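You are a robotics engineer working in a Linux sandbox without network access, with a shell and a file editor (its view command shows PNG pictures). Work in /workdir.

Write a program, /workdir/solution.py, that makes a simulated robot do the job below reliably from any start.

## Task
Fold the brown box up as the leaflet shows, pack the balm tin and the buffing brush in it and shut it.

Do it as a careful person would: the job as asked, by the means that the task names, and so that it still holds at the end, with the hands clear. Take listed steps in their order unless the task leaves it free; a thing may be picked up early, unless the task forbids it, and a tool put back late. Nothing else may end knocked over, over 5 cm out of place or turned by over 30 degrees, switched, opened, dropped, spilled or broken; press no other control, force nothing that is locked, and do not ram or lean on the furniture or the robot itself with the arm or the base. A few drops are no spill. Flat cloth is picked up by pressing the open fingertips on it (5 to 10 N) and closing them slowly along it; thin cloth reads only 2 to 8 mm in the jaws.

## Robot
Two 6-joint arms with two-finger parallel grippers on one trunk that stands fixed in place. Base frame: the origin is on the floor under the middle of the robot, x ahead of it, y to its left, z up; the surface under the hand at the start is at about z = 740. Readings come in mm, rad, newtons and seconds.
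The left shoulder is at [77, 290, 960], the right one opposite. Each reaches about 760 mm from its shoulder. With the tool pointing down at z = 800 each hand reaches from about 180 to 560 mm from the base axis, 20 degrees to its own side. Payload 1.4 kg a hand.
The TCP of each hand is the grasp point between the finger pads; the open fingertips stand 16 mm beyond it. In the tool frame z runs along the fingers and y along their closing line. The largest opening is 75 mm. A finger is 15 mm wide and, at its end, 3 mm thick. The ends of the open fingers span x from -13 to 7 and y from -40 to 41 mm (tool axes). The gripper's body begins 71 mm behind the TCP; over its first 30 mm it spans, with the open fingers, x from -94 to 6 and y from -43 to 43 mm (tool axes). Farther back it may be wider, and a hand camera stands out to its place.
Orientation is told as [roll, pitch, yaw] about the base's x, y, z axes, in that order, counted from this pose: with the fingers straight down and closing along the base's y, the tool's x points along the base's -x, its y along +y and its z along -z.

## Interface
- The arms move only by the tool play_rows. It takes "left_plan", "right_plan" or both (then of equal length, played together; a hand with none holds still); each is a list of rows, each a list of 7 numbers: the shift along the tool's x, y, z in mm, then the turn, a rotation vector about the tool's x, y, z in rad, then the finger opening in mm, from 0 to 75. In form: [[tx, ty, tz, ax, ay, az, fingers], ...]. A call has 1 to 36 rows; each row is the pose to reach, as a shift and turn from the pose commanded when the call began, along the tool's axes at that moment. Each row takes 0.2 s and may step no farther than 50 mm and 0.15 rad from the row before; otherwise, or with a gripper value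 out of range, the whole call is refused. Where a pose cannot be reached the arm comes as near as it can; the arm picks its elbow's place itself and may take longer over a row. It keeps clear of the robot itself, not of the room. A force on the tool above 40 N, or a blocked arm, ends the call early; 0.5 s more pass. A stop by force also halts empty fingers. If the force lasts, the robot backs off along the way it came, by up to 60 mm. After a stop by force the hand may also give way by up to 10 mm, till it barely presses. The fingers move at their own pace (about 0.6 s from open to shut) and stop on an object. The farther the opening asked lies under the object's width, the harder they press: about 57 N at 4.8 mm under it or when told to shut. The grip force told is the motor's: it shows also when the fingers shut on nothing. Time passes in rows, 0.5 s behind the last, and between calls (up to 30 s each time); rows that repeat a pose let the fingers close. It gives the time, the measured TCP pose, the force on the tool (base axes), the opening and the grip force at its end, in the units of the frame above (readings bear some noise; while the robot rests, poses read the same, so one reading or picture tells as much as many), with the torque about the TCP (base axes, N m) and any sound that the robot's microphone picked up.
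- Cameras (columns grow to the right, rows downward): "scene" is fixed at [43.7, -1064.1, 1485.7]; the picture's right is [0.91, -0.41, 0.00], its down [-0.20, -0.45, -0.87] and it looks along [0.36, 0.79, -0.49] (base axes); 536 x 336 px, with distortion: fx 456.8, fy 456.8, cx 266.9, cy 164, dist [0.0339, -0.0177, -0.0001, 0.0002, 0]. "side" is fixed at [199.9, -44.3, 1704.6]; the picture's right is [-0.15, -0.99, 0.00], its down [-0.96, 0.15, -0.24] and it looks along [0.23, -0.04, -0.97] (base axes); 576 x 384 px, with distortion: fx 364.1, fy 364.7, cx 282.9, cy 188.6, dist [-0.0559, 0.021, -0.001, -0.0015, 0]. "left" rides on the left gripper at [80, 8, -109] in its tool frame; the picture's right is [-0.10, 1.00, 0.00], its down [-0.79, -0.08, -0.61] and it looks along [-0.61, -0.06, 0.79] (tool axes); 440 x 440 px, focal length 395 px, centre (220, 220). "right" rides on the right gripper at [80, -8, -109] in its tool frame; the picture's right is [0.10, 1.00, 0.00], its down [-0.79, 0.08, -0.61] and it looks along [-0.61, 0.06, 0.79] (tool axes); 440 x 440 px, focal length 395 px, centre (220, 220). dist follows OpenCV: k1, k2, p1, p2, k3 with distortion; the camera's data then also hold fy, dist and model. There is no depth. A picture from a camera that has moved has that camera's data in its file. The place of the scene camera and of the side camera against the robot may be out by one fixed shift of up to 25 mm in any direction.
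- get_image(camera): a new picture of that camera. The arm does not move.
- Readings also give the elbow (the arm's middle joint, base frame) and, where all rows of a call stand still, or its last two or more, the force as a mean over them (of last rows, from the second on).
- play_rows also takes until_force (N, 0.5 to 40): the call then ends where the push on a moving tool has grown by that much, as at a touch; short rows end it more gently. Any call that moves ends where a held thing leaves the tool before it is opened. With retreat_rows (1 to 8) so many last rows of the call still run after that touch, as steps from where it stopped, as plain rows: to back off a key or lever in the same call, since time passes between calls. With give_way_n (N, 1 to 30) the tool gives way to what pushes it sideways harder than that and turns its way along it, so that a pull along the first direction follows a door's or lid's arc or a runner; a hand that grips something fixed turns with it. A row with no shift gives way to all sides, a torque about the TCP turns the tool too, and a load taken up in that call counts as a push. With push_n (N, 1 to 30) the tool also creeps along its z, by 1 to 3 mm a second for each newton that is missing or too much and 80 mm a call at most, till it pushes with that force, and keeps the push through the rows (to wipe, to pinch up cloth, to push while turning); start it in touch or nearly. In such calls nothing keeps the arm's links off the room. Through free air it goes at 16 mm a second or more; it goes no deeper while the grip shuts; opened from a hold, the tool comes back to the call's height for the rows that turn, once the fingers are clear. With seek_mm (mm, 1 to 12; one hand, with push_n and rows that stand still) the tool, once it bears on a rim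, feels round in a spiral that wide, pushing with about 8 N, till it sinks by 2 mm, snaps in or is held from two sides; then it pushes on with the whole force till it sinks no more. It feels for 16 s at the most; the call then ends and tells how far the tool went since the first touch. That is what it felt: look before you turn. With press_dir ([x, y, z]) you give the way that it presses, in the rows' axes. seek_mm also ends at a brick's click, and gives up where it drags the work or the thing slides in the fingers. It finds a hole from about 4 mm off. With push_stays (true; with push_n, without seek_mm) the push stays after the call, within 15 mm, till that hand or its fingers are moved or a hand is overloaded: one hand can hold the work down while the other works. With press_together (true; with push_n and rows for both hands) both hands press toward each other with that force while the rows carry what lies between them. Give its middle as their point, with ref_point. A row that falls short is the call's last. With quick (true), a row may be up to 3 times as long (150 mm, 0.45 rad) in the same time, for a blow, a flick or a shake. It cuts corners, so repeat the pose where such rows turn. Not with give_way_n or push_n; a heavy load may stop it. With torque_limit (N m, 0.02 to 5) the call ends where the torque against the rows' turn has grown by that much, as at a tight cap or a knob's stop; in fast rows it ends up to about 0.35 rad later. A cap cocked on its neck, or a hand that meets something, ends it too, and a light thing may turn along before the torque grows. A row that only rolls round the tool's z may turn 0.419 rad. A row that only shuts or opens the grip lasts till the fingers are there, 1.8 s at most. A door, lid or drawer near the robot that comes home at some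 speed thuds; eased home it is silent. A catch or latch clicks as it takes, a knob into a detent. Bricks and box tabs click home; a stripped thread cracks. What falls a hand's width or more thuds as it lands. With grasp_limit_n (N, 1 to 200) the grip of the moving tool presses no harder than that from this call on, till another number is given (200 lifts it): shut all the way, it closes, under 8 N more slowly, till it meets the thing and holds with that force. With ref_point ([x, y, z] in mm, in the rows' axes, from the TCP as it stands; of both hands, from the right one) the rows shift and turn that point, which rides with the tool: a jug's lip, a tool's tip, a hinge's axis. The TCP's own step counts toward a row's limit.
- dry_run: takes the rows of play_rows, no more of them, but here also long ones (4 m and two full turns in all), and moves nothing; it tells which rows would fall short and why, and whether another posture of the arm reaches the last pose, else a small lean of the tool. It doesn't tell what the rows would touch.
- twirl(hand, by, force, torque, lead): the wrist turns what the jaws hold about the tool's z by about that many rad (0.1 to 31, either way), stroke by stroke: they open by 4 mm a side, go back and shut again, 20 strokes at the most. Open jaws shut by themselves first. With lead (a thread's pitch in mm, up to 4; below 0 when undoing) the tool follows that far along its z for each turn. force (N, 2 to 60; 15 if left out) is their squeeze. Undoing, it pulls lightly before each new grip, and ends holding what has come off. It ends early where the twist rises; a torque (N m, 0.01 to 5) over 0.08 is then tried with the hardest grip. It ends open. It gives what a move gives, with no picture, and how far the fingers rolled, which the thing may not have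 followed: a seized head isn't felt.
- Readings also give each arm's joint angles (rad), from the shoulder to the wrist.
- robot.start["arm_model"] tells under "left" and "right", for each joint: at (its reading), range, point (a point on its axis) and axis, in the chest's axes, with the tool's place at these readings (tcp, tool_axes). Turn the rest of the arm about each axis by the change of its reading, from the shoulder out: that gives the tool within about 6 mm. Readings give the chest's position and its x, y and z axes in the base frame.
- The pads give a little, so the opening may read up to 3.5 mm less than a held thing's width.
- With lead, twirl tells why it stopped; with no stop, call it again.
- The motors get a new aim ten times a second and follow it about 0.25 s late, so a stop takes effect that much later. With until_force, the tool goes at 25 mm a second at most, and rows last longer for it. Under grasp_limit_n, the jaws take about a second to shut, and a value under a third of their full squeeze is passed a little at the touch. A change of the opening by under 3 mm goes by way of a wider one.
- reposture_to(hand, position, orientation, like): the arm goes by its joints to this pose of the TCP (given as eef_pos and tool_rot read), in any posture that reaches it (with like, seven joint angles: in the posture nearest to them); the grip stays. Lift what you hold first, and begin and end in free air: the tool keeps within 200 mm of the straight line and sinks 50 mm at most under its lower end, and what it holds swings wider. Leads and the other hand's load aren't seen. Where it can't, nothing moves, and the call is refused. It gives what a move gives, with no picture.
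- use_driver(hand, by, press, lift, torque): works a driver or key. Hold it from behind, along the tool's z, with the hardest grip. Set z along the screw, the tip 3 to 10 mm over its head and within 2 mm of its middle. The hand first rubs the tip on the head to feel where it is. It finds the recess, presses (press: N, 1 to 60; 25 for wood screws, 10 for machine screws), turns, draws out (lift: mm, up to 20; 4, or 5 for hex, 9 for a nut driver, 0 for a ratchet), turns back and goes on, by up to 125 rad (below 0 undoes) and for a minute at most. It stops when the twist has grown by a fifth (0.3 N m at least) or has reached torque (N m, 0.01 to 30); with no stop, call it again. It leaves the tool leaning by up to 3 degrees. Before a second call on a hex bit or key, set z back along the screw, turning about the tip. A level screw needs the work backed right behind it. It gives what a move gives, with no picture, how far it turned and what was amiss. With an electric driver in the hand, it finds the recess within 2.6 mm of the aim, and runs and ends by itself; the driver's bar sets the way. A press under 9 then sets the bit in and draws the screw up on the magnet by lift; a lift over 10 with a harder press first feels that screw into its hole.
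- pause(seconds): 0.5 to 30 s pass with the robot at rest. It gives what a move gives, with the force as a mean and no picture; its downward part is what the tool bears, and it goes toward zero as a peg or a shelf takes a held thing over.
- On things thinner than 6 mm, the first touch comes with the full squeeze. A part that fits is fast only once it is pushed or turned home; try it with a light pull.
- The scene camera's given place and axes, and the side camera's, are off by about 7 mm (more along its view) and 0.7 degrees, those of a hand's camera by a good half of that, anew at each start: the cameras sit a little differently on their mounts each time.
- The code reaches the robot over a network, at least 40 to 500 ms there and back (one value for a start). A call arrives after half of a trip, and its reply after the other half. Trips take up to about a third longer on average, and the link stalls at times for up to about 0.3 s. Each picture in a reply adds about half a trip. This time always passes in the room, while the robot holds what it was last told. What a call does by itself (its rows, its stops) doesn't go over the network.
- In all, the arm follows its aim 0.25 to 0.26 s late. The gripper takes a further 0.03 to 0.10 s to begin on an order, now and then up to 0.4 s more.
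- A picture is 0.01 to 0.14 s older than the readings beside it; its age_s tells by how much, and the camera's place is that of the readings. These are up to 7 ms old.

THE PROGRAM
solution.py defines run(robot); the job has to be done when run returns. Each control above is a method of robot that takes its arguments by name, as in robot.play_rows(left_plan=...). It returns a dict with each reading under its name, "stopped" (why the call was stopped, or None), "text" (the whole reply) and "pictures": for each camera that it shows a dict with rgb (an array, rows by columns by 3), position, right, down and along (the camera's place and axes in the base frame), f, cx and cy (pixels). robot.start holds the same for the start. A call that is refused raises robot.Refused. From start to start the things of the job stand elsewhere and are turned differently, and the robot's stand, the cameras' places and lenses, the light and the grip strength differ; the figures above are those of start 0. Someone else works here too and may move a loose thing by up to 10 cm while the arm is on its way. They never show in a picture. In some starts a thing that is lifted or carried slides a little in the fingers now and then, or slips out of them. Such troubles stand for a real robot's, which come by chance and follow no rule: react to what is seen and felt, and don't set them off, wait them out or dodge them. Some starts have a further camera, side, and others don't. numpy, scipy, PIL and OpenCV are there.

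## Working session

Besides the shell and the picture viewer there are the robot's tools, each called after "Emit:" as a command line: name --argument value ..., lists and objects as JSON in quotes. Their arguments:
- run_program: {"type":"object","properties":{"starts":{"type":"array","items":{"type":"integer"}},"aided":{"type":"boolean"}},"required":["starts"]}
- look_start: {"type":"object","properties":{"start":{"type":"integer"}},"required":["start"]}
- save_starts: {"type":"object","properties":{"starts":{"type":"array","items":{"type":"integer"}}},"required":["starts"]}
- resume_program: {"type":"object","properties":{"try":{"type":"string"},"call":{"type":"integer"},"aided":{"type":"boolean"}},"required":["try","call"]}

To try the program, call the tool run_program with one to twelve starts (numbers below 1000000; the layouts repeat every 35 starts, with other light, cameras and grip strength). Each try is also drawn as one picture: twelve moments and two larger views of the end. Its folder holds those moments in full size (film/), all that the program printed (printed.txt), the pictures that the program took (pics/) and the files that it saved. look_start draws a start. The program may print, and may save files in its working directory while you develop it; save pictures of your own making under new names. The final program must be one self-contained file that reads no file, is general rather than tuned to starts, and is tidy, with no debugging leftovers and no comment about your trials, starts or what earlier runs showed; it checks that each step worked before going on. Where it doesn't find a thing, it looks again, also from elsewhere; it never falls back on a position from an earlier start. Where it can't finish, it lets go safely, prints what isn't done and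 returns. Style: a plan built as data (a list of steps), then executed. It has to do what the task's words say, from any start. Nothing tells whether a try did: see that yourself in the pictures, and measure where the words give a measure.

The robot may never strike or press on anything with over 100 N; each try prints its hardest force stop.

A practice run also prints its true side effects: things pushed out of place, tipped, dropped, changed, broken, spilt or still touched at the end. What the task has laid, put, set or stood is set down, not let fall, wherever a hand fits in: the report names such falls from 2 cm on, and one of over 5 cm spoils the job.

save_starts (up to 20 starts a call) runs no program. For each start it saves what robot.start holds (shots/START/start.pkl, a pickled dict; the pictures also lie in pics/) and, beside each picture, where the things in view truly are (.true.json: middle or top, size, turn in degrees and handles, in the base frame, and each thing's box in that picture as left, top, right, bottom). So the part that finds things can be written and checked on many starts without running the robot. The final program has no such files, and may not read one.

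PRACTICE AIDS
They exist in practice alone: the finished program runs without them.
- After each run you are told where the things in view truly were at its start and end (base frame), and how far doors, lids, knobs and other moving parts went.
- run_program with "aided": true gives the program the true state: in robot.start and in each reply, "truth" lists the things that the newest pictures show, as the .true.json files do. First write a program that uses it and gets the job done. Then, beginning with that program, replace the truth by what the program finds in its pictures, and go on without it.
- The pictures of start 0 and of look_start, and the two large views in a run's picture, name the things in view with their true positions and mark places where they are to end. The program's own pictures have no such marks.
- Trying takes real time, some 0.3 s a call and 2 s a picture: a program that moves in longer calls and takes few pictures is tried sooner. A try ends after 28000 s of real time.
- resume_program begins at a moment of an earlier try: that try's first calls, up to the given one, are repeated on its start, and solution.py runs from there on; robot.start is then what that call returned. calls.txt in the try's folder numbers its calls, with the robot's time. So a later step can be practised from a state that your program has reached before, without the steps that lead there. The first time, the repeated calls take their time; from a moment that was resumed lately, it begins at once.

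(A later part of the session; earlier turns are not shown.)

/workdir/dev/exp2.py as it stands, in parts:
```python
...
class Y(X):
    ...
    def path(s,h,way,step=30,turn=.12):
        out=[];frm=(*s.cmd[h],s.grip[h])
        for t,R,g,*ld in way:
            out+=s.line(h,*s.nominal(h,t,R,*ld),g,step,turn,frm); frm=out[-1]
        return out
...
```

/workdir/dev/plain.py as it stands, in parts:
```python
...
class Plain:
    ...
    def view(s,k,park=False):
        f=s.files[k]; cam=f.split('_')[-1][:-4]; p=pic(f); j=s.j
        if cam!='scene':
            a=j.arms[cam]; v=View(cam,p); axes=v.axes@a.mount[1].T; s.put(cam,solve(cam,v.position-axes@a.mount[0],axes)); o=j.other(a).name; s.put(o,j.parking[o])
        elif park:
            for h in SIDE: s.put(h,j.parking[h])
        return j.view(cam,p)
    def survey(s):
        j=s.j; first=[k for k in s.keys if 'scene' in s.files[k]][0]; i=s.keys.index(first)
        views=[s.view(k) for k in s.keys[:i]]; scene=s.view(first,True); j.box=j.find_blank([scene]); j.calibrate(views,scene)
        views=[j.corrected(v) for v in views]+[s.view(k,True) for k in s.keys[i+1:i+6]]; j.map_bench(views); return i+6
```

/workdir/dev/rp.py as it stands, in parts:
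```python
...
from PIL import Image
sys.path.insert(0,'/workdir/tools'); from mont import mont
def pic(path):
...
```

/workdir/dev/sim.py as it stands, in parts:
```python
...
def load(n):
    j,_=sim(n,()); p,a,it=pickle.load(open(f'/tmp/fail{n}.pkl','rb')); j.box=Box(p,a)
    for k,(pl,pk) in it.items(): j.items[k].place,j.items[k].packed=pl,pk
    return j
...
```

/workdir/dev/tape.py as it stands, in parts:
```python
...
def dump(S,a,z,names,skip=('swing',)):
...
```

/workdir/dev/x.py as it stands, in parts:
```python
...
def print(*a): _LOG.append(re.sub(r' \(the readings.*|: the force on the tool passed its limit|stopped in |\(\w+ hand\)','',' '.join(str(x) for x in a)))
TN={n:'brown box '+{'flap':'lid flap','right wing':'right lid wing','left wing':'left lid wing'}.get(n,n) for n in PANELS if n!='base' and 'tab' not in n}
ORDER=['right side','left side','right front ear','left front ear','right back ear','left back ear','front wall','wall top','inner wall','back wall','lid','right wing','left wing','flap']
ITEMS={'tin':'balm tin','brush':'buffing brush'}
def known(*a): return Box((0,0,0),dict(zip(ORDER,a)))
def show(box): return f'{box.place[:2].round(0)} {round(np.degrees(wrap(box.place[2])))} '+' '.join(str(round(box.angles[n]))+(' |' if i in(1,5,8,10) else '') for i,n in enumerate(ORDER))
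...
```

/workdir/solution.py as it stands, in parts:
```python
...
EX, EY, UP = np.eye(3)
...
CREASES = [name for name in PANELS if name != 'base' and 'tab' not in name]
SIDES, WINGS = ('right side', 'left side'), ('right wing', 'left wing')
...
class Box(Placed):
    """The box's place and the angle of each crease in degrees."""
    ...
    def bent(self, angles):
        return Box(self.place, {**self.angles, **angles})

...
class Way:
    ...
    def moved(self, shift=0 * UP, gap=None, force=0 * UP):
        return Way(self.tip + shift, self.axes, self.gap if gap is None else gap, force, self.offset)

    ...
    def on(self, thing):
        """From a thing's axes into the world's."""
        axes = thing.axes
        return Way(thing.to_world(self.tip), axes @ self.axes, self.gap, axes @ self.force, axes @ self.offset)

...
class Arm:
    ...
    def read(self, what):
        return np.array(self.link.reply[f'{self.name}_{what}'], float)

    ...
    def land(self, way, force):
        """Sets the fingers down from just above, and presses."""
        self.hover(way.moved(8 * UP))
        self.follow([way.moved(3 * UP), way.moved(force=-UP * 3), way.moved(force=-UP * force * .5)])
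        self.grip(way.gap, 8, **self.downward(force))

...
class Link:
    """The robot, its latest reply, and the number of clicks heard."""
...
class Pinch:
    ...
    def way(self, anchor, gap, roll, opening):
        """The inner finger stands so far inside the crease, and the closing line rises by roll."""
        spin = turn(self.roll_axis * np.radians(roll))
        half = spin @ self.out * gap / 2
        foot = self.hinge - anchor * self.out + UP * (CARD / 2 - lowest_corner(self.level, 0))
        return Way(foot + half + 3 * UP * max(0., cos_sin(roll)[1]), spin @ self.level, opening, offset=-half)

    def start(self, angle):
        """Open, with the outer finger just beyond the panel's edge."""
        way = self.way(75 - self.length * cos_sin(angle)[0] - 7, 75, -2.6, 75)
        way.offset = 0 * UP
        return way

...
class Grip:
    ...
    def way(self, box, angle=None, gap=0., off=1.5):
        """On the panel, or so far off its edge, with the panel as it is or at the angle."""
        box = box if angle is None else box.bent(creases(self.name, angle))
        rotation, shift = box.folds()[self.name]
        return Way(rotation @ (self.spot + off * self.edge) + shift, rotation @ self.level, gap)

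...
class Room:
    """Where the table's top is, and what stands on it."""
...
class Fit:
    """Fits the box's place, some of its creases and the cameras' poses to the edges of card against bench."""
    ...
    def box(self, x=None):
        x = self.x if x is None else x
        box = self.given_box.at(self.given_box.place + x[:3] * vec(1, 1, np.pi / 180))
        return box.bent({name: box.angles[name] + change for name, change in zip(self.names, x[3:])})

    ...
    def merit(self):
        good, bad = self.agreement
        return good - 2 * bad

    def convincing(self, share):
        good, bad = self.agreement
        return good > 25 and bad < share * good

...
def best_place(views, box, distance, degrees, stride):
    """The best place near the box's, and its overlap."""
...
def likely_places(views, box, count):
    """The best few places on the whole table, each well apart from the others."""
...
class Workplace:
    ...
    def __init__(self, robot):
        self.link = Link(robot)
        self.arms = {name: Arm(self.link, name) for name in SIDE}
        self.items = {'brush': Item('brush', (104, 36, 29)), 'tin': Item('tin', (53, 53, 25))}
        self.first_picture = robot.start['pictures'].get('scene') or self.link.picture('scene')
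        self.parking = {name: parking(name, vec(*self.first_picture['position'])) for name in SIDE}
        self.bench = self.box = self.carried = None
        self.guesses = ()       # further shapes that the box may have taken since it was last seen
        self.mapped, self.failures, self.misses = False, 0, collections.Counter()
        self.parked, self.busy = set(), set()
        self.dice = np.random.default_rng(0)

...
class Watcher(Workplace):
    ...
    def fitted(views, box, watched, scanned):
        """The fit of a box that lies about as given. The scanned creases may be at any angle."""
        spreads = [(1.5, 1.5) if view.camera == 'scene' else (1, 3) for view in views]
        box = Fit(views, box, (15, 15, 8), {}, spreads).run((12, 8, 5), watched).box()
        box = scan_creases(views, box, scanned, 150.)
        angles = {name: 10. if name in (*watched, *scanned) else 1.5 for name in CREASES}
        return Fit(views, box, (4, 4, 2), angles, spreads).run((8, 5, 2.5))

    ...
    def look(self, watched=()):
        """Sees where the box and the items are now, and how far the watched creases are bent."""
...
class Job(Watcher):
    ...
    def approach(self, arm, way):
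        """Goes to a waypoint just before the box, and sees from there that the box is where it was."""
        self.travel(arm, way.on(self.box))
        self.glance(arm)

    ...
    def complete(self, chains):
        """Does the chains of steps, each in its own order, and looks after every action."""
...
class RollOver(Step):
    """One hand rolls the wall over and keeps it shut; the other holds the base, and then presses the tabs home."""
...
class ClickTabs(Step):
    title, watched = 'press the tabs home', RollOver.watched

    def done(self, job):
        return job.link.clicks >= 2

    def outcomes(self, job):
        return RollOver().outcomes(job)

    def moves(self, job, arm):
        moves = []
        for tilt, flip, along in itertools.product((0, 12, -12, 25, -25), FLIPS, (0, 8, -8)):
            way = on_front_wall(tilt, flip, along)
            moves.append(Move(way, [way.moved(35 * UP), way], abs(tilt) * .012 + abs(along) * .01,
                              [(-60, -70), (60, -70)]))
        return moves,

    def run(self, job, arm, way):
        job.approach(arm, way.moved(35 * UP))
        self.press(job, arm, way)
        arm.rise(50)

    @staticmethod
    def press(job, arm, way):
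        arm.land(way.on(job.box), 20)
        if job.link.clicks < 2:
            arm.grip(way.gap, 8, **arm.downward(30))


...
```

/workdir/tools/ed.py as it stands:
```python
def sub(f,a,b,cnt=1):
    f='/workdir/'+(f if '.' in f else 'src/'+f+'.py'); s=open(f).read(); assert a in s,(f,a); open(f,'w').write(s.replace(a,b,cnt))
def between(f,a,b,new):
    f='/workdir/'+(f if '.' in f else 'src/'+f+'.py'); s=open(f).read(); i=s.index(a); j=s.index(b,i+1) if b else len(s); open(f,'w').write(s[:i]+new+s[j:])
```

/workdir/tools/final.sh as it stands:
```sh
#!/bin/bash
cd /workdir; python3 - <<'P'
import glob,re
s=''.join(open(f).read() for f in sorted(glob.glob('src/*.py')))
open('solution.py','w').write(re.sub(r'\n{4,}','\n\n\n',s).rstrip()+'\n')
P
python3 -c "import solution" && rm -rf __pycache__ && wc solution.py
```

```bash
cd /workdir; export OMP_NUM_THREADS=1 OPENBLAS_NUM_THREADS=1; cat src/f_room.py | head -40; sed -n 100,163p src/c_box.py; sed -n 360,396p runs/098_start245/calls.txt | tr '\n' ';'; cat tools/mk.sh; sed -n 1,30p dev/sim.py
```

```text
# ---------------------------------------------------------------- the room

CELL = 10.
CELLS = grid(np.arange(0, 1100, CELL), np.arange(-1000, 900, CELL))
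LOW_THINGS, TALL_THINGS = 35., 330.


def distance_map(mask):
    """Distance in mm from the marked cells; below zero within them."""
    if not mask.any():
        return np.full(mask.shape, 1000.)
    return np.where(mask, .5 - ndimage.distance_transform_edt(mask), ndimage.distance_transform_edt(~mask) - .5) * CELL


def look_up(table, points):
    index = np.moveaxis((points[..., :2] - CELLS[0, 0]) / CELL, -1, 0)
    return ndimage.map_coordinates(table, index, order=1, mode='nearest')


class Room:
    """Where the table's top is, and what stands on it."""

    def __init__(self, top, low, tall):
        self.top, self.low, self.tall = top, low, tall
        self.from_top, self.from_low, self.from_tall = map(distance_map, (top, low, tall))

    def with_items(self, items):
        low = self.low.copy()
        for item in items:
            own = item.to_own(np.dstack([CELLS, 0 * CELLS[..., 0]]))
            low |= inside(item.outline(), own, CELL / 2)
        return Room(self.top, low, self.tall)

    def on_top(self, points):
        """How far within the table's edges."""
        return -look_up(self.from_top, points)

    def clearance(self, centres, radii):
        """Of balls. The tall things are leaflets, which lean back by 30 degrees and about face the robot."""
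        height, rooms = centres[..., 2] - TABLE, []
        return vec(*self.place[:2], TABLE)

    @property
    def axes(self):
        return about(2, self.place[2])

    def to_world(self, points):
        return points @ self.axes.T + self.origin

    def to_own(self, points):
        return (points - self.origin) @ self.axes

    def place_of(self, own):
        """The place on the table of something that lies at a place in this thing's axes."""
        return vec(*self.to_world(own)[:2], self.place[2] + own[2])

    def at(self, place):
        moved = copy.copy(self)
        moved.place = np.array(place, float)
        return moved


class Box(Placed):
    """The box's place and the angle of each crease in degrees."""

    def __init__(self, place, angles=None):
        self.place = np.array(place, float)
        self.angles = {name: 0. for name in PANELS}
        self.angles.update(angles or {})

    def bent(self, angles):
        return Box(self.place, {**self.angles, **angles})

    def relaxed(self):
        """The table keeps all but the ears from bending backwards, and a wall that isn't locked springs open."""
        most = {'wall top': 48., 'inner wall': 68.} if self.angles['front wall'] < LOCKED else {}
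        return self.bent({name: np.clip(self.angles[name], 0., most.get(name)) for name in OUTER_CREASES})

    def bend(self, name):
        return sum(self.angles[crease] for crease in creases(name, 0))

    def holds(self, item):
        within = inside(PANELS['base'].outline, self.to_own(item.to_world(item.outline()))).all()
        return within and self.angles['front wall'] > LOCKED

    def folds(self):
        """For each panel the rotation and shift that take it from the flat blank to where it is now."""
        folds = {None: (np.eye(3), np.zeros(3))}
        for name, panel in PANELS.items():
            rotation, shift = folds[panel.parent]
            own = panel.turned(self.angles[name])
            folds[name] = rotation @ own, shift + rotation @ (panel.hinge - own @ panel.hinge)
        return folds

    def point(self, name, flat):
        rotation, shift = self.folds()[name]
        return np.asarray(flat, float) @ rotation.T + shift

    def cloud(self, without=()):
        """Points all over the card in the box's axes, less the named panels and what hangs on them."""
        folds = self.folds()
        return np.vstack([points @ folds[name][0].T + folds[name][1]
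                          for name, points in PANEL_POINTS.items() if not hangs_on(name, without)])

360 900.5 s play_rows;361 903.0 s play_rows;362 903.3 s get_image;363 903.9 s get_image;364 906.2 s play_rows;365 907.9 s play_rows;366 909.1 s play_rows;367 914.1 s play_rows;368 915.4 s play_rows;369 917.0 s play_rows;370 918.5 s play_rows;371 919.9 s play_rows;372 921.4 s play_rows;373 922.6 s play_rows;374 924.2 s play_rows;375 926.2 s play_rows;376 928.6 s play_rows;377 929.7 s play_rows;378 931.3 s play_rows;379 932.6 s play_rows;380 934.4 s play_rows;381 937.7 s play_rows;382 939.4 s play_rows;383 940.6 s play_rows;384 942.1 s play_rows;385 944.5 s play_rows;386 946.1 s play_rows;387 948.0 s play_rows;388 950.1 s play_rows;389 952.0 s play_rows;390 960.1 s play_rows;391 961.7 s play_rows;392 964.7 s play_rows;393 965.0 s get_image;394 965.6 s get_image;395 969.1 s play_rows;396 969.5 s get_image;#!/bin/bash
cd /workdir; cat src/*.py dev/x.py dev/resume.py dev/$1.py > solution.py; python3 -c "import ast;ast.parse(open('solution.py').read())"
"""kinematic dry run of the plan: perfect arms, the box does what the steps expect"""
import sys,pickle,glob
exec(''.join(open(f).read() for f in sorted(glob.glob('/workdir/src/*.py'))+['/workdir/dev/x.py']))
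import builtins
LAY=pickle.load(open('/workdir/dev/layouts.pkl','rb')); ROOMS=pickle.load(open('/workdir/dev/rooms.pkl','rb'))
class Fake:
    class Refused(Exception): pass
    def __init__(s,n):
        s.start=pickle.load(open(f'/workdir/shots/{n}/start.pkl','rb')); s.r=dict(s.start); s.r['stopped']=None; s.r['text']=''; s.n=0; s.job=None
    def pause(s,seconds): s.n+=1; s.r['time']+=seconds; return s.r
    def play_rows(s,**k):
        s.n+=1
        for h in SIDE:
            if h+'_plan' in k:
                P=np.array(k[h+'_plan']); p=np.array(s.r[h+'_eef_pos']); R=Rotation.from_euler('xyz',s.r[h+'_tool_rot']).as_matrix()@HAND_DOWN
                pp=p+P[:,:3]@R.T; RR=R@turn(P[:,3:6]); q=solve(h,pp,RR)
                if joint_room(q).min()<-.02: print('   ROW OUT OF RANGE',h,joint_room(q).min().round(2))
                s.r[h+'_joint angles']=np.insert(q[-1],2,0); s.r[h+'_eef_pos']=pp[-1]; s.r[h+'_tool_rot']=Rotation.from_matrix(RR[-1]@HAND_DOWN.T).as_euler('xyz'); g=P[-1,6]; old=s.r[h+'_finger_gap']
                s.r[h+'_finger_gap']=g if g>0 else 62 if (k.get('grasp_limit_n') in(12,18) and ('push_n' in k)) or (old==62 and 'push_n' in k) else s.packing or 2.; s.r['time']+=.2*len(P)+.6
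        return s.r
_press=ClickTabs.press
def _p(job,arm,way): _press(job,arm,way); job.link.clicks=2
ClickTabs.press=staticmethod(_p)
class S(Job):
    def look(s,watched=()):
        s.link.robot.packing=False; s.guesses=()
        print(f'  look t{s.link.reply["time"]:.0f} c{time.process_time()-s.t0:.0f}',show(s.box))
    def glance(s,arm): pass
    def glance_at(s,arm,item): s.link.robot.packing=item.size[1]
    def see_packed(s,*a): pass
```

Emit:
save_starts --starts '[245,256]'

```text
shots/245: start.pkl, pics/000_scene.true.json, pics/000_right.true.json, pics/000_left.true.json, pics/000_side.true.json
shots/256: start.pkl, pics/000_scene.true.json, pics/000_right.true.json, pics/000_left.true.json, pics/000_side.true.json
```

```bash
cd /workdir; export OMP_NUM_THREADS=1 OPENBLAS_NUM_THREADS=1; cat > /tmp/st.py <<'E'
import sys; run,k=sys.argv[1],int(sys.argv[2])
exec(open('/workdir/dev/plain.py').read())
R=Plain(run); i=R.survey(); j=R.j
for it in j.items.values(): it.place=None
views=[R.view(k),R.view(k+1)]
shape=Box((400,0,0)).bent({**dict.fromkeys(SIDES,89),**{e:89 for e in CREASES if 'ear' in e},**RollOver.ROLLED})
fits=[j.fitted(views,best_place(views,b,20,8,10)[0],(),()) for b in likely_places(views,shape,4)]
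f=max(fits,key=Fit.merit); b=f.box(); P(run,b.place,f.merit(),f.convincing(.15))
pickle.dump(dict(cal={n:a.cal for n,a in j.arms.items()},twist=j.scene_twist,bench=(j.bench.top,j.bench.low,j.bench.tall),place=b.place,angles=b.angles),open(f'/workdir/dev/state_{run[-3:]}.pkl','wb'))
E
python3 /tmp/st.py 098_start245 428 & python3 /tmp/st.py 098_start256 415 & wait
cat > /tmp/e2.py <<'E'
import sys; sys.path.insert(0,'/workdir/tools')
from ed import *
sub('j_steps',"""    title, watched = 'press the tabs home', RollOver.watched

    def done(self, job):
        return job.link.clicks >= 2
""","""    \"\"\"The tabs click before they are all the way in, so the wall is pressed down along its middle in any case.\"\"\"

    title, watched = 'press the tabs home', RollOver.watched

    def done(self, job):
        return job.link.clicks >= 2 and job.wall_pressed
""")
sub('j_steps',"""        job.approach(arm, way.moved(35 * UP))
        self.press(job, arm, way)
""","""        job.approach(arm, way.moved(35 * UP))
        job.wall_pressed = True
        self.press(job, arm, way)
""")
sub('i1_work',"""        self.mapped, self.failures, self.misses = False, 0, collections.Counter()
""","""        self.mapped = self.wall_pressed = False
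        self.failures, self.misses = 0, collections.Counter()
""")
E
python3 /tmp/e2.py
cat > dev/seat.py <<'E'


def run(robot):
    import pickle
    job = Job(robot)
    s = pickle.load(open('/workdir/dev/state_%d.pkl' % (245 if robot.start['time'] > 900 else 256), 'rb'))
    for n, a in job.arms.items():
        a.cal = s['cal'][n]
    job.scene_twist, job.bench, job.mapped = s['twist'], Room(*s['bench']), True
    job.box, job.link.clicks, job.items = Box(s['place'], s['angles']), 2, {}
    job.look(RollOver.watched)
    print(job.box.place, job.box.angles['wall top'])
    job.complete([[RollOver(), ClickTabs()]])
    print(job.box.place, job.box.angles['wall top'])
E
cat src/*.py dev/seat.py > solution.py; python3 -m py_compile solution.py; sed -n 378,382p runs/098_start256/calls.txt
```

```text
378 832.2 s play_rows
379 840.1 s play_rows
380 842.6 s play_rows
381 842.6 s get_image
382 842.8 s get_image
Traceback (most recent call last):
  File "/tmp/st.py", line 3, in <module>
    R=Plain(run); i=R.survey(); j=R.j
  File "<string>", line 10, in __init__
AttributeError: 'function' object has no attribute 'split'
Traceback (most recent call last):
  File "/tmp/st.py", line 3, in <module>
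    R=Plain(run); i=R.survey(); j=R.j
  File "<string>", line 10, in __init__
AttributeError: 'function' object has no attribute 'split'
```

```bash
cd /workdir; export OMP_NUM_THREADS=1 OPENBLAS_NUM_THREADS=1; sed -i 's/^import sys; run,k=/import sys; RUN,KK=/; s/Plain(run)/Plain(RUN)/; s/R.view(k),R.view(k+1)/R.view(KK),R.view(KK+1)/; s/P(run,/P(RUN,/; s/{run\[-3:\]}/{RUN[-3:]}/' /tmp/st.py
python3 /tmp/st.py 098_start245 428 & python3 /tmp/st.py 098_start256 415 & wait
```

```text
098_start245 [ 441.15 -272.21    5.47] 220 True
098_start256 [ 429.81 -234.91    5.67] 308 True
```

Emit:
resume_program --try "098_start245" --call 392

```text
start 245: the program ran to its end; ended at 996 s after 21 calls; force stops 1, the hardest at 43 N; side effects: none; picture: runs/100_start245/film.png
truly, at the start (base frame, mm): brown box middle [440.0, -101.0, 741.0], turned -148.0 degrees; balm tin middle [366.0, 123.0, 752.0], turned 37.0 degrees; brown box inside top [441.0, -103.0, 743.0], turned -148.0 degrees; buffing brush middle [637.0, 54.0, 754.0], turned 19.0 degrees; brown box right side middle [344.0, -161.0, 741.0], turned to 0.0 degrees (shut 90.0, open 0.0); brown box right back ear middle [394.0, -240.0, 741.0], turned to 0.0 degrees (shut 90.0, open 0.0); brown box right front ear middle [294.0, -81.0, 741.0], turned to -0.0 degrees (shut 90.0, open 0.0); brown box back wall middle [490.0, -180.0, 741.0], turned to -0.0 degrees (shut 90.0, open 0.0); brown box right lid wing middle [450.0, -312.0, 741.0], turned to 0.0 degrees (shut 90.0, open 0.0); brown box front wall middle [391.0, -22.0, 741.0], turned to -0.0 degrees (shut 90.0, open 0.0); brown box wall top middle [377.0, -1.0, 741.0], turned to -0.0 degrees (shut 90.0, open 0.0); brown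 box lid middle [536.0, -255.0, 741.0], turned to 0.0 degrees (shut 90.0, open 0.0); brown box inner wall middle [364.0, 19.0, 741.0], turned to 0.0 degrees (shut 90.0, open 0.0); brown box left side middle [536.0, -41.0, 741.0], turned to 0.0 degrees (shut 90.0, open 0.0); brown box left back ear middle [585.0, -120.0, 741.0], turned to 0.0 degrees (shut 90.0, open 0.0); brown box left front ear middle [485.0, 39.0, 741.0], turned to -0.0 degrees (shut 90.0, open 0.0)
truly, at the end (base frame, mm): brown box middle [450.0, -277.0, 741.0], turned -45.0 degrees; balm tin middle [366.0, 123.0, 752.0], turned 37.0 degrees; brown box inside top [451.0, -276.0, 743.0], turned -45.0 degrees; buffing brush middle [637.0, 54.0, 754.0], turned 19.0 degrees; brown box wall top middle [401.0, -325.0, 785.0], turned to 81.4 degrees (shut 90.0, open 0.0); brown box inner wall middle [403.0, -322.0, 764.0], turned to 97.6 degrees (shut 90.0, open 0.0); brown box front wall middle [398.0, -327.0, 763.0], turned to 89.4 degrees (shut 90.0, open 0.0); brown box right front ear middle [446.0, -371.0, 764.0], turned to 89.5 degrees (shut 90.0, open 0.0); brown box left front ear middle [355.0, -279.0, 764.0], turned to 89.5 degrees (shut 90.0, open 0.0); brown box right side middle [514.0, -343.0, 763.0], turned to 88.6 degrees (shut 90.0, open 0.0); brown box left side middle [385.0, -211.0, 763.0], turned to 88.6 degrees (shut 90.0, open 0.0); brown box right back ear middle [546.0, -277.0, 763.0], turned to 89.3 degrees (shut 90.0, open 0.0); brown box left back ear middle [450.0, -182.0, 763.0], turned to 93.6 degrees (shut 90.0, open 0.0); brown box back wall middle [516.0, -212.0, 741.0], turned to -0.0 degrees (shut 90.0, open 0.0); brown box lid middle [579.0, -150.0, 741.0],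 turned to -0.0 degrees (shut 90.0, open 0.0); brown box right lid wing middle [653.0, -222.0, 742.0], turned to 0.6 degrees (shut 90.0, open 0.0)
truly, parts that move: brown box right side turns from 90 (shut) to 0 (open) degrees: 0 at the start, 0 to 148 on the way, 88.6 at the end; brown box right back ear turns from 90 (shut) to 0 (open) degrees: 0 at the start, -27.8 to 151.8 on the way, 89.3 at the end; brown box right front ear turns from 90 (shut) to 0 (open) degrees: -0 at the start, -27.8 to 142 on the way, 89.5 at the end; brown box back wall turns from 90 (shut) to 0 (open) degrees: -0 at the start, -2.3 to 0.5 on the way, -0 at the end; brown box right lid wing turns from 90 (shut) to 0 (open) degrees: 0 at the start, 0 to 0.8 on the way, 0.6 at the end; brown box front wall turns from 90 (shut) to 0 (open) degrees: -0 at the start, -0.3 to 92.2 on the way, 89.4 at the end; brown box wall top turns from 90 (shut) to 0 (open) degrees: -0 at the start, -0 to 81.4 on the way, 81.4 at the end; brown box lid turns from 90 (shut) to 0 (open) degrees: 0 at the start, -0.3 to 2.7 on the way, -0 at the end
[ 441.43507985 -271.85379681    5.46981864] 85.0
[ 450.11474201 -276.65290284    5.4951603 ] 85.0
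```

```bash
cd /workdir; cat > /tmp/e3.py <<'E'
import sys; sys.path.insert(0,'/workdir/tools')
from ed import *
sub('j_steps',"""        job.wall_pressed = True
        self.press(job, arm, way)
""","""        job.wall_pressed = True
        self.press(job, arm, way, firmly=True)
""")
sub('j_steps',"""    def press(job, arm, way):
        arm.land(way.on(job.box), 20)
        if job.link.clicks < 2:
""","""    def press(job, arm, way, firmly=False):
        arm.land(way.on(job.box), 20)
        if firmly or job.link.clicks < 2:
""")
E
python3 /tmp/e3.py
cat >> dev/seat.py <<'E'


_call = Link.call
def call(self, control, **a):
    r = _call(self, control, **a)
    h = 'left' if 'left_plan' in a else 'right'
    print(h, a.get('push_n'), np.round(r[h + '_eef_pos'], 1), np.round(r[h + '_contact_force'], 1), r['stopped'])
    return r
Link.call = call
E
cat src/*.py dev/seat.py > solution.py; python3 -m py_compile solution.py
```

```text
(no output)
```

Emit:
resume_program --try "098_start245" --call 392

```text
start 245: the program ran to its end; ended at 995 s after 22 calls; force stops 0; side effects: none; picture: runs/101_start245/film.png
truly, at the start (base frame, mm): brown box middle [440.0, -101.0, 741.0], turned -148.0 degrees; balm tin middle [366.0, 123.0, 752.0], turned 37.0 degrees; brown box inside top [441.0, -103.0, 743.0], turned -148.0 degrees; buffing brush middle [637.0, 54.0, 754.0], turned 19.0 degrees; brown box right side middle [344.0, -161.0, 741.0], turned to 0.0 degrees (shut 90.0, open 0.0); brown box right back ear middle [394.0, -240.0, 741.0], turned to 0.0 degrees (shut 90.0, open 0.0); brown box right front ear middle [294.0, -81.0, 741.0], turned to -0.0 degrees (shut 90.0, open 0.0); brown box back wall middle [490.0,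 -180.0, 741.0], turned to -0.0 degrees (shut 90.0, open 0.0); brown box right lid wing middle [450.0, -312.0, 741.0], turned to 0.0 degrees (shut 90.0, open 0.0); brown box front wall middle [391.0, -22.0, 741.0], turned to -0.0 degrees (shut 90.0, open 0.0); brown box wall top middle [377.0, -1.0, 741.0], turned to -0.0 degrees (shut 90.0, open 0.0); brown box lid middle [536.0, -255.0, 741.0], turned to 0.0 degrees (shut 90.0, open 0.0); brown box inner wall middle [364.0, 19.0, 741.0], turned to 0.0 degrees (shut 90.0, open 0.0); brown box left side middle [536.0, -41.0, 741.0], turned to 0.0 degrees (shut 90.0, open 0.0); brown box left back ear middle [585.0, -120.0, 741.0], turned to 0.0 degrees (shut 90.0, open 0.0); brown box left front ear middle [485.0, 39.0, 741.0], turned to -0.0 degrees (shut 90.0, open 0.0)
truly, at the end (base frame, mm): brown box middle [444.0, -278.0, 742.0], turned -46.0 degrees; balm tin middle [366.0, 123.0, 752.0], turned 37.0 degrees; brown box inside top [445.0, -276.0, 743.0], turned -46.0 degrees; buffing brush middle [637.0, 54.0, 754.0], turned 19.0 degrees; brown box wall top middle [394.0, -325.0, 784.0], turned to 90.8 degrees (shut 90.0, open 0.0); brown box front wall middle [392.0, -327.0, 763.0], turned to 89.3 degrees (shut 90.0, open 0.0); brown box inner wall middle [397.0, -322.0, 763.0], turned to 88.2 degrees (shut 90.0, open 0.0); brown box right side middle [507.0, -344.0, 763.0], turned to 89.2 degrees (shut 90.0, open 0.0); brown box left side middle [380.0, -211.0, 763.0], turned to 89.2 degrees (shut 90.0, open 0.0); brown box right back ear middle [540.0, -279.0, 763.0], turned to 89.3 degrees (shut 90.0, open 0.0); brown box left back ear middle [445.0, -183.0, 763.0], turned to 93.6 degrees (shut 90.0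, open 0.0); brown box back wall middle [511.0, -213.0, 742.0], turned to -0.0 degrees (shut 90.0, open 0.0); brown box lid middle [574.0, -152.0, 741.0], turned to 0.0 degrees (shut 90.0, open 0.0); brown box right lid wing middle [648.0, -225.0, 742.0], turned to 0.6 degrees (shut 90.0, open 0.0); brown box left lid wing middle [505.0, -76.0, 742.0], turned to 0.4 degrees (shut 90.0, open 0.0); brown box lid flap middle [635.0, -94.0, 742.0], turned to 0.3 degrees (shut 90.0, open 0.0)
truly, parts that move: brown box right side turns from 90 (shut) to 0 (open) degrees: 0 at the start, 0 to 89.2 on the way, 89.2 at the end; brown box right back ear turns from 90 (shut) to 0 (open) degrees: 0 at the start, 0 to 89.3 on the way, 89.3 at the end; brown box right front ear turns from 90 (shut) to 0 (open) degrees: -0 at the start, -0 to -0 on the way, -0 at the end; brown box back wall turns from 90 (shut) to 0 (open) degrees: -0 at the start, -0.5 to -0 on the way, -0 at the end; brown box right lid wing turns from 90 (shut) to 0 (open) degrees: 0 at the start, 0 to 0.6 on the way, 0.6 at the end; brown box front wall turns from 90 (shut) to 0 (open) degrees: -0 at the start, -0 to 89.5 on the way, 89.3 at the end; brown box wall top turns from 90 (shut) to 0 (open) degrees: -0 at the start, -0 to 90.8 on the way, 90.8 at the end; brown box lid turns from 90 (shut) to 0 (open) degrees: 0 at the start, 0 to 0 on the way, 0 at the end
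left None [  78.4  558.2 1025.3] [1.7 2.8 1.9] None
right None [ 383.6 -239.5  938.9] [3.9 0.  0. ] None
[ 441.52144481 -271.74129406    5.46999061] 85.0
right None [ 389.9 -311.   838.9] [ 3.   0.4 -1. ] None
right None [ 396.9 -320.8  814.6] [-0.6  0.9  1.7] None
right None [ 395.3 -321.2  810.8] [-0.3  0.1  1.1] None
right None [ 391.9 -319.9  802. ] [ 3.6  0.  13.9] None
right 16.07271056501202 [ 391.4 -318.2  801.1] [ 3.1 -0.3 20.5] None
right 24.00026325194331 [ 389.  -317.2  798.6] [ 5.9 -2.5 29. ] None
right None [ 399.9 -322.1  804.4] [1.  0.8 2.2] None
right None [ 409.3 -323.3  852.2] [ 0.1 -0.6 -1.6] None
right None [ 408.5 -343.2  929.5] [ 1.7  0.  -1.5] None
[ 446.09036971 -274.70321352    5.4833105 ] 85.0
```

```bash
cd /workdir; export OMP_NUM_THREADS=1 OPENBLAS_NUM_THREADS=1; cat > /tmp/e4.py <<'E'
import sys; sys.path.insert(0,'/workdir/tools')
from ed import *
sub('j_steps',"""        job.wall_pressed = True
        self.press(job, arm, way, firmly=True)
""","""        self.press(job, arm, way, firmly=True)
""")
sub('j_steps',"""        arm.land(way.on(job.box), 20)
        if firmly or job.link.clicks < 2:
""","""        job.wall_pressed = firmly
        arm.land(way.on(job.box), 20)
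        if firmly or job.link.clicks < 2:
            job.wall_pressed = True
""")
sub('j_steps',"The tabs click before they are all the way in, so the wall is pressed down along its middle in any case.","The tabs click before they are all the way in, so only a firm press counts.")
E
python3 /tmp/e4.py; bash tools/final.sh; python3 -m py_compile solution.py; diff old/solution_098.py solution.py
sed -i 's/^def _p(job,arm,way): _press(job,arm,way); job.link.clicks=2/def _p(job,arm,way,firmly=False): job.link.clicks=2; _press(job,arm,way,firmly)/' dev/sim.py; nproc
for n in 22 26 30 5; do (timeout 170 python3 dev/sim.py $n 2>&1 | tail -3 | cut -c1-200) & done; wait; grep -c "tabs" /tmp/sim22.txt /tmp/sim26.txt /tmp/sim30.txt /tmp/sim5.txt; grep -h -A2 "tabs" /tmp/sim22.txt /tmp/sim26.txt /tmp/sim30.txt /tmp/sim5.txt | cut -c1-150
```

```text
  2784  16354 136601 solution.py
1672c1672,1673
<         self.mapped, self.failures, self.misses = False, 0, collections.Counter()
---
>         self.mapped = self.wall_pressed = False
>         self.failures, self.misses = 0, collections.Counter()
2580a2582,2583
>     """The tabs click before they are all the way in, so only a firm press counts."""
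> 
2584c2587
<         return job.link.clicks >= 2
---
>         return job.link.clicks >= 2 and job.wall_pressed
2599c2602
<         self.press(job, arm, way)
---
>         self.press(job, arm, way, firmly=True)
2603c2606,2607
<     def press(job, arm, way):
---
>     def press(job, arm, way, firmly=False):
>         job.wall_pressed = firmly
2605c2609,2610
<         if job.link.clicks < 2:
---
>         if firmly or job.link.clicks < 2:
>             job.wall_pressed = True
1
/tmp/sim22.txt:0
/tmp/sim26.txt:0
/tmp/sim30.txt:0
/tmp/sim5.txt:0
```

```bash
cd /workdir; export OMP_NUM_THREADS=1 OPENBLAS_NUM_THREADS=1; pgrep -af "dev/sim.py"; bash tools/final.sh; python3 -m py_compile solution.py; grep -n "pickle\|open(" solution.py; tail -12 solution.py; diff old/solution_098.py solution.py | wc -l; rm -f /tmp/sim22.txt; timeout 150 python3 dev/sim.py 22 2>&1 | tail -3 | cut -c1-200; grep -i -A2 "tabs" /tmp/sim22.txt | cut -c1-150
```

```text
  2784  16354 136601 solution.py


def run(robot):
    job, stages = Job(robot), list(PLAN)
    try:
        job.survey()
        while stages:
            job.complete(stages[0][1])
            print(f'Done: {stages.pop(0)[0]}.')
    except Trouble as trouble:
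        print(f'Giving up, as {trouble}. Not done: {"; ".join(title for title, _ in stages)}.')
    job.withdraw()
26
22 ok slides 8 asides 1 [370. -91.] -7 86  calls 358 cpu 104
press tabs home R 1.0/1.0
  look t495 c59 [420. -41.] -17 86 86 | 88 88 96 96 | 89 85 95 | 0 0 | 0 0 0
slide right left side to [ 445. -216.] 33 goal [ 445. -216.] 33 cost 776 of 2492
```

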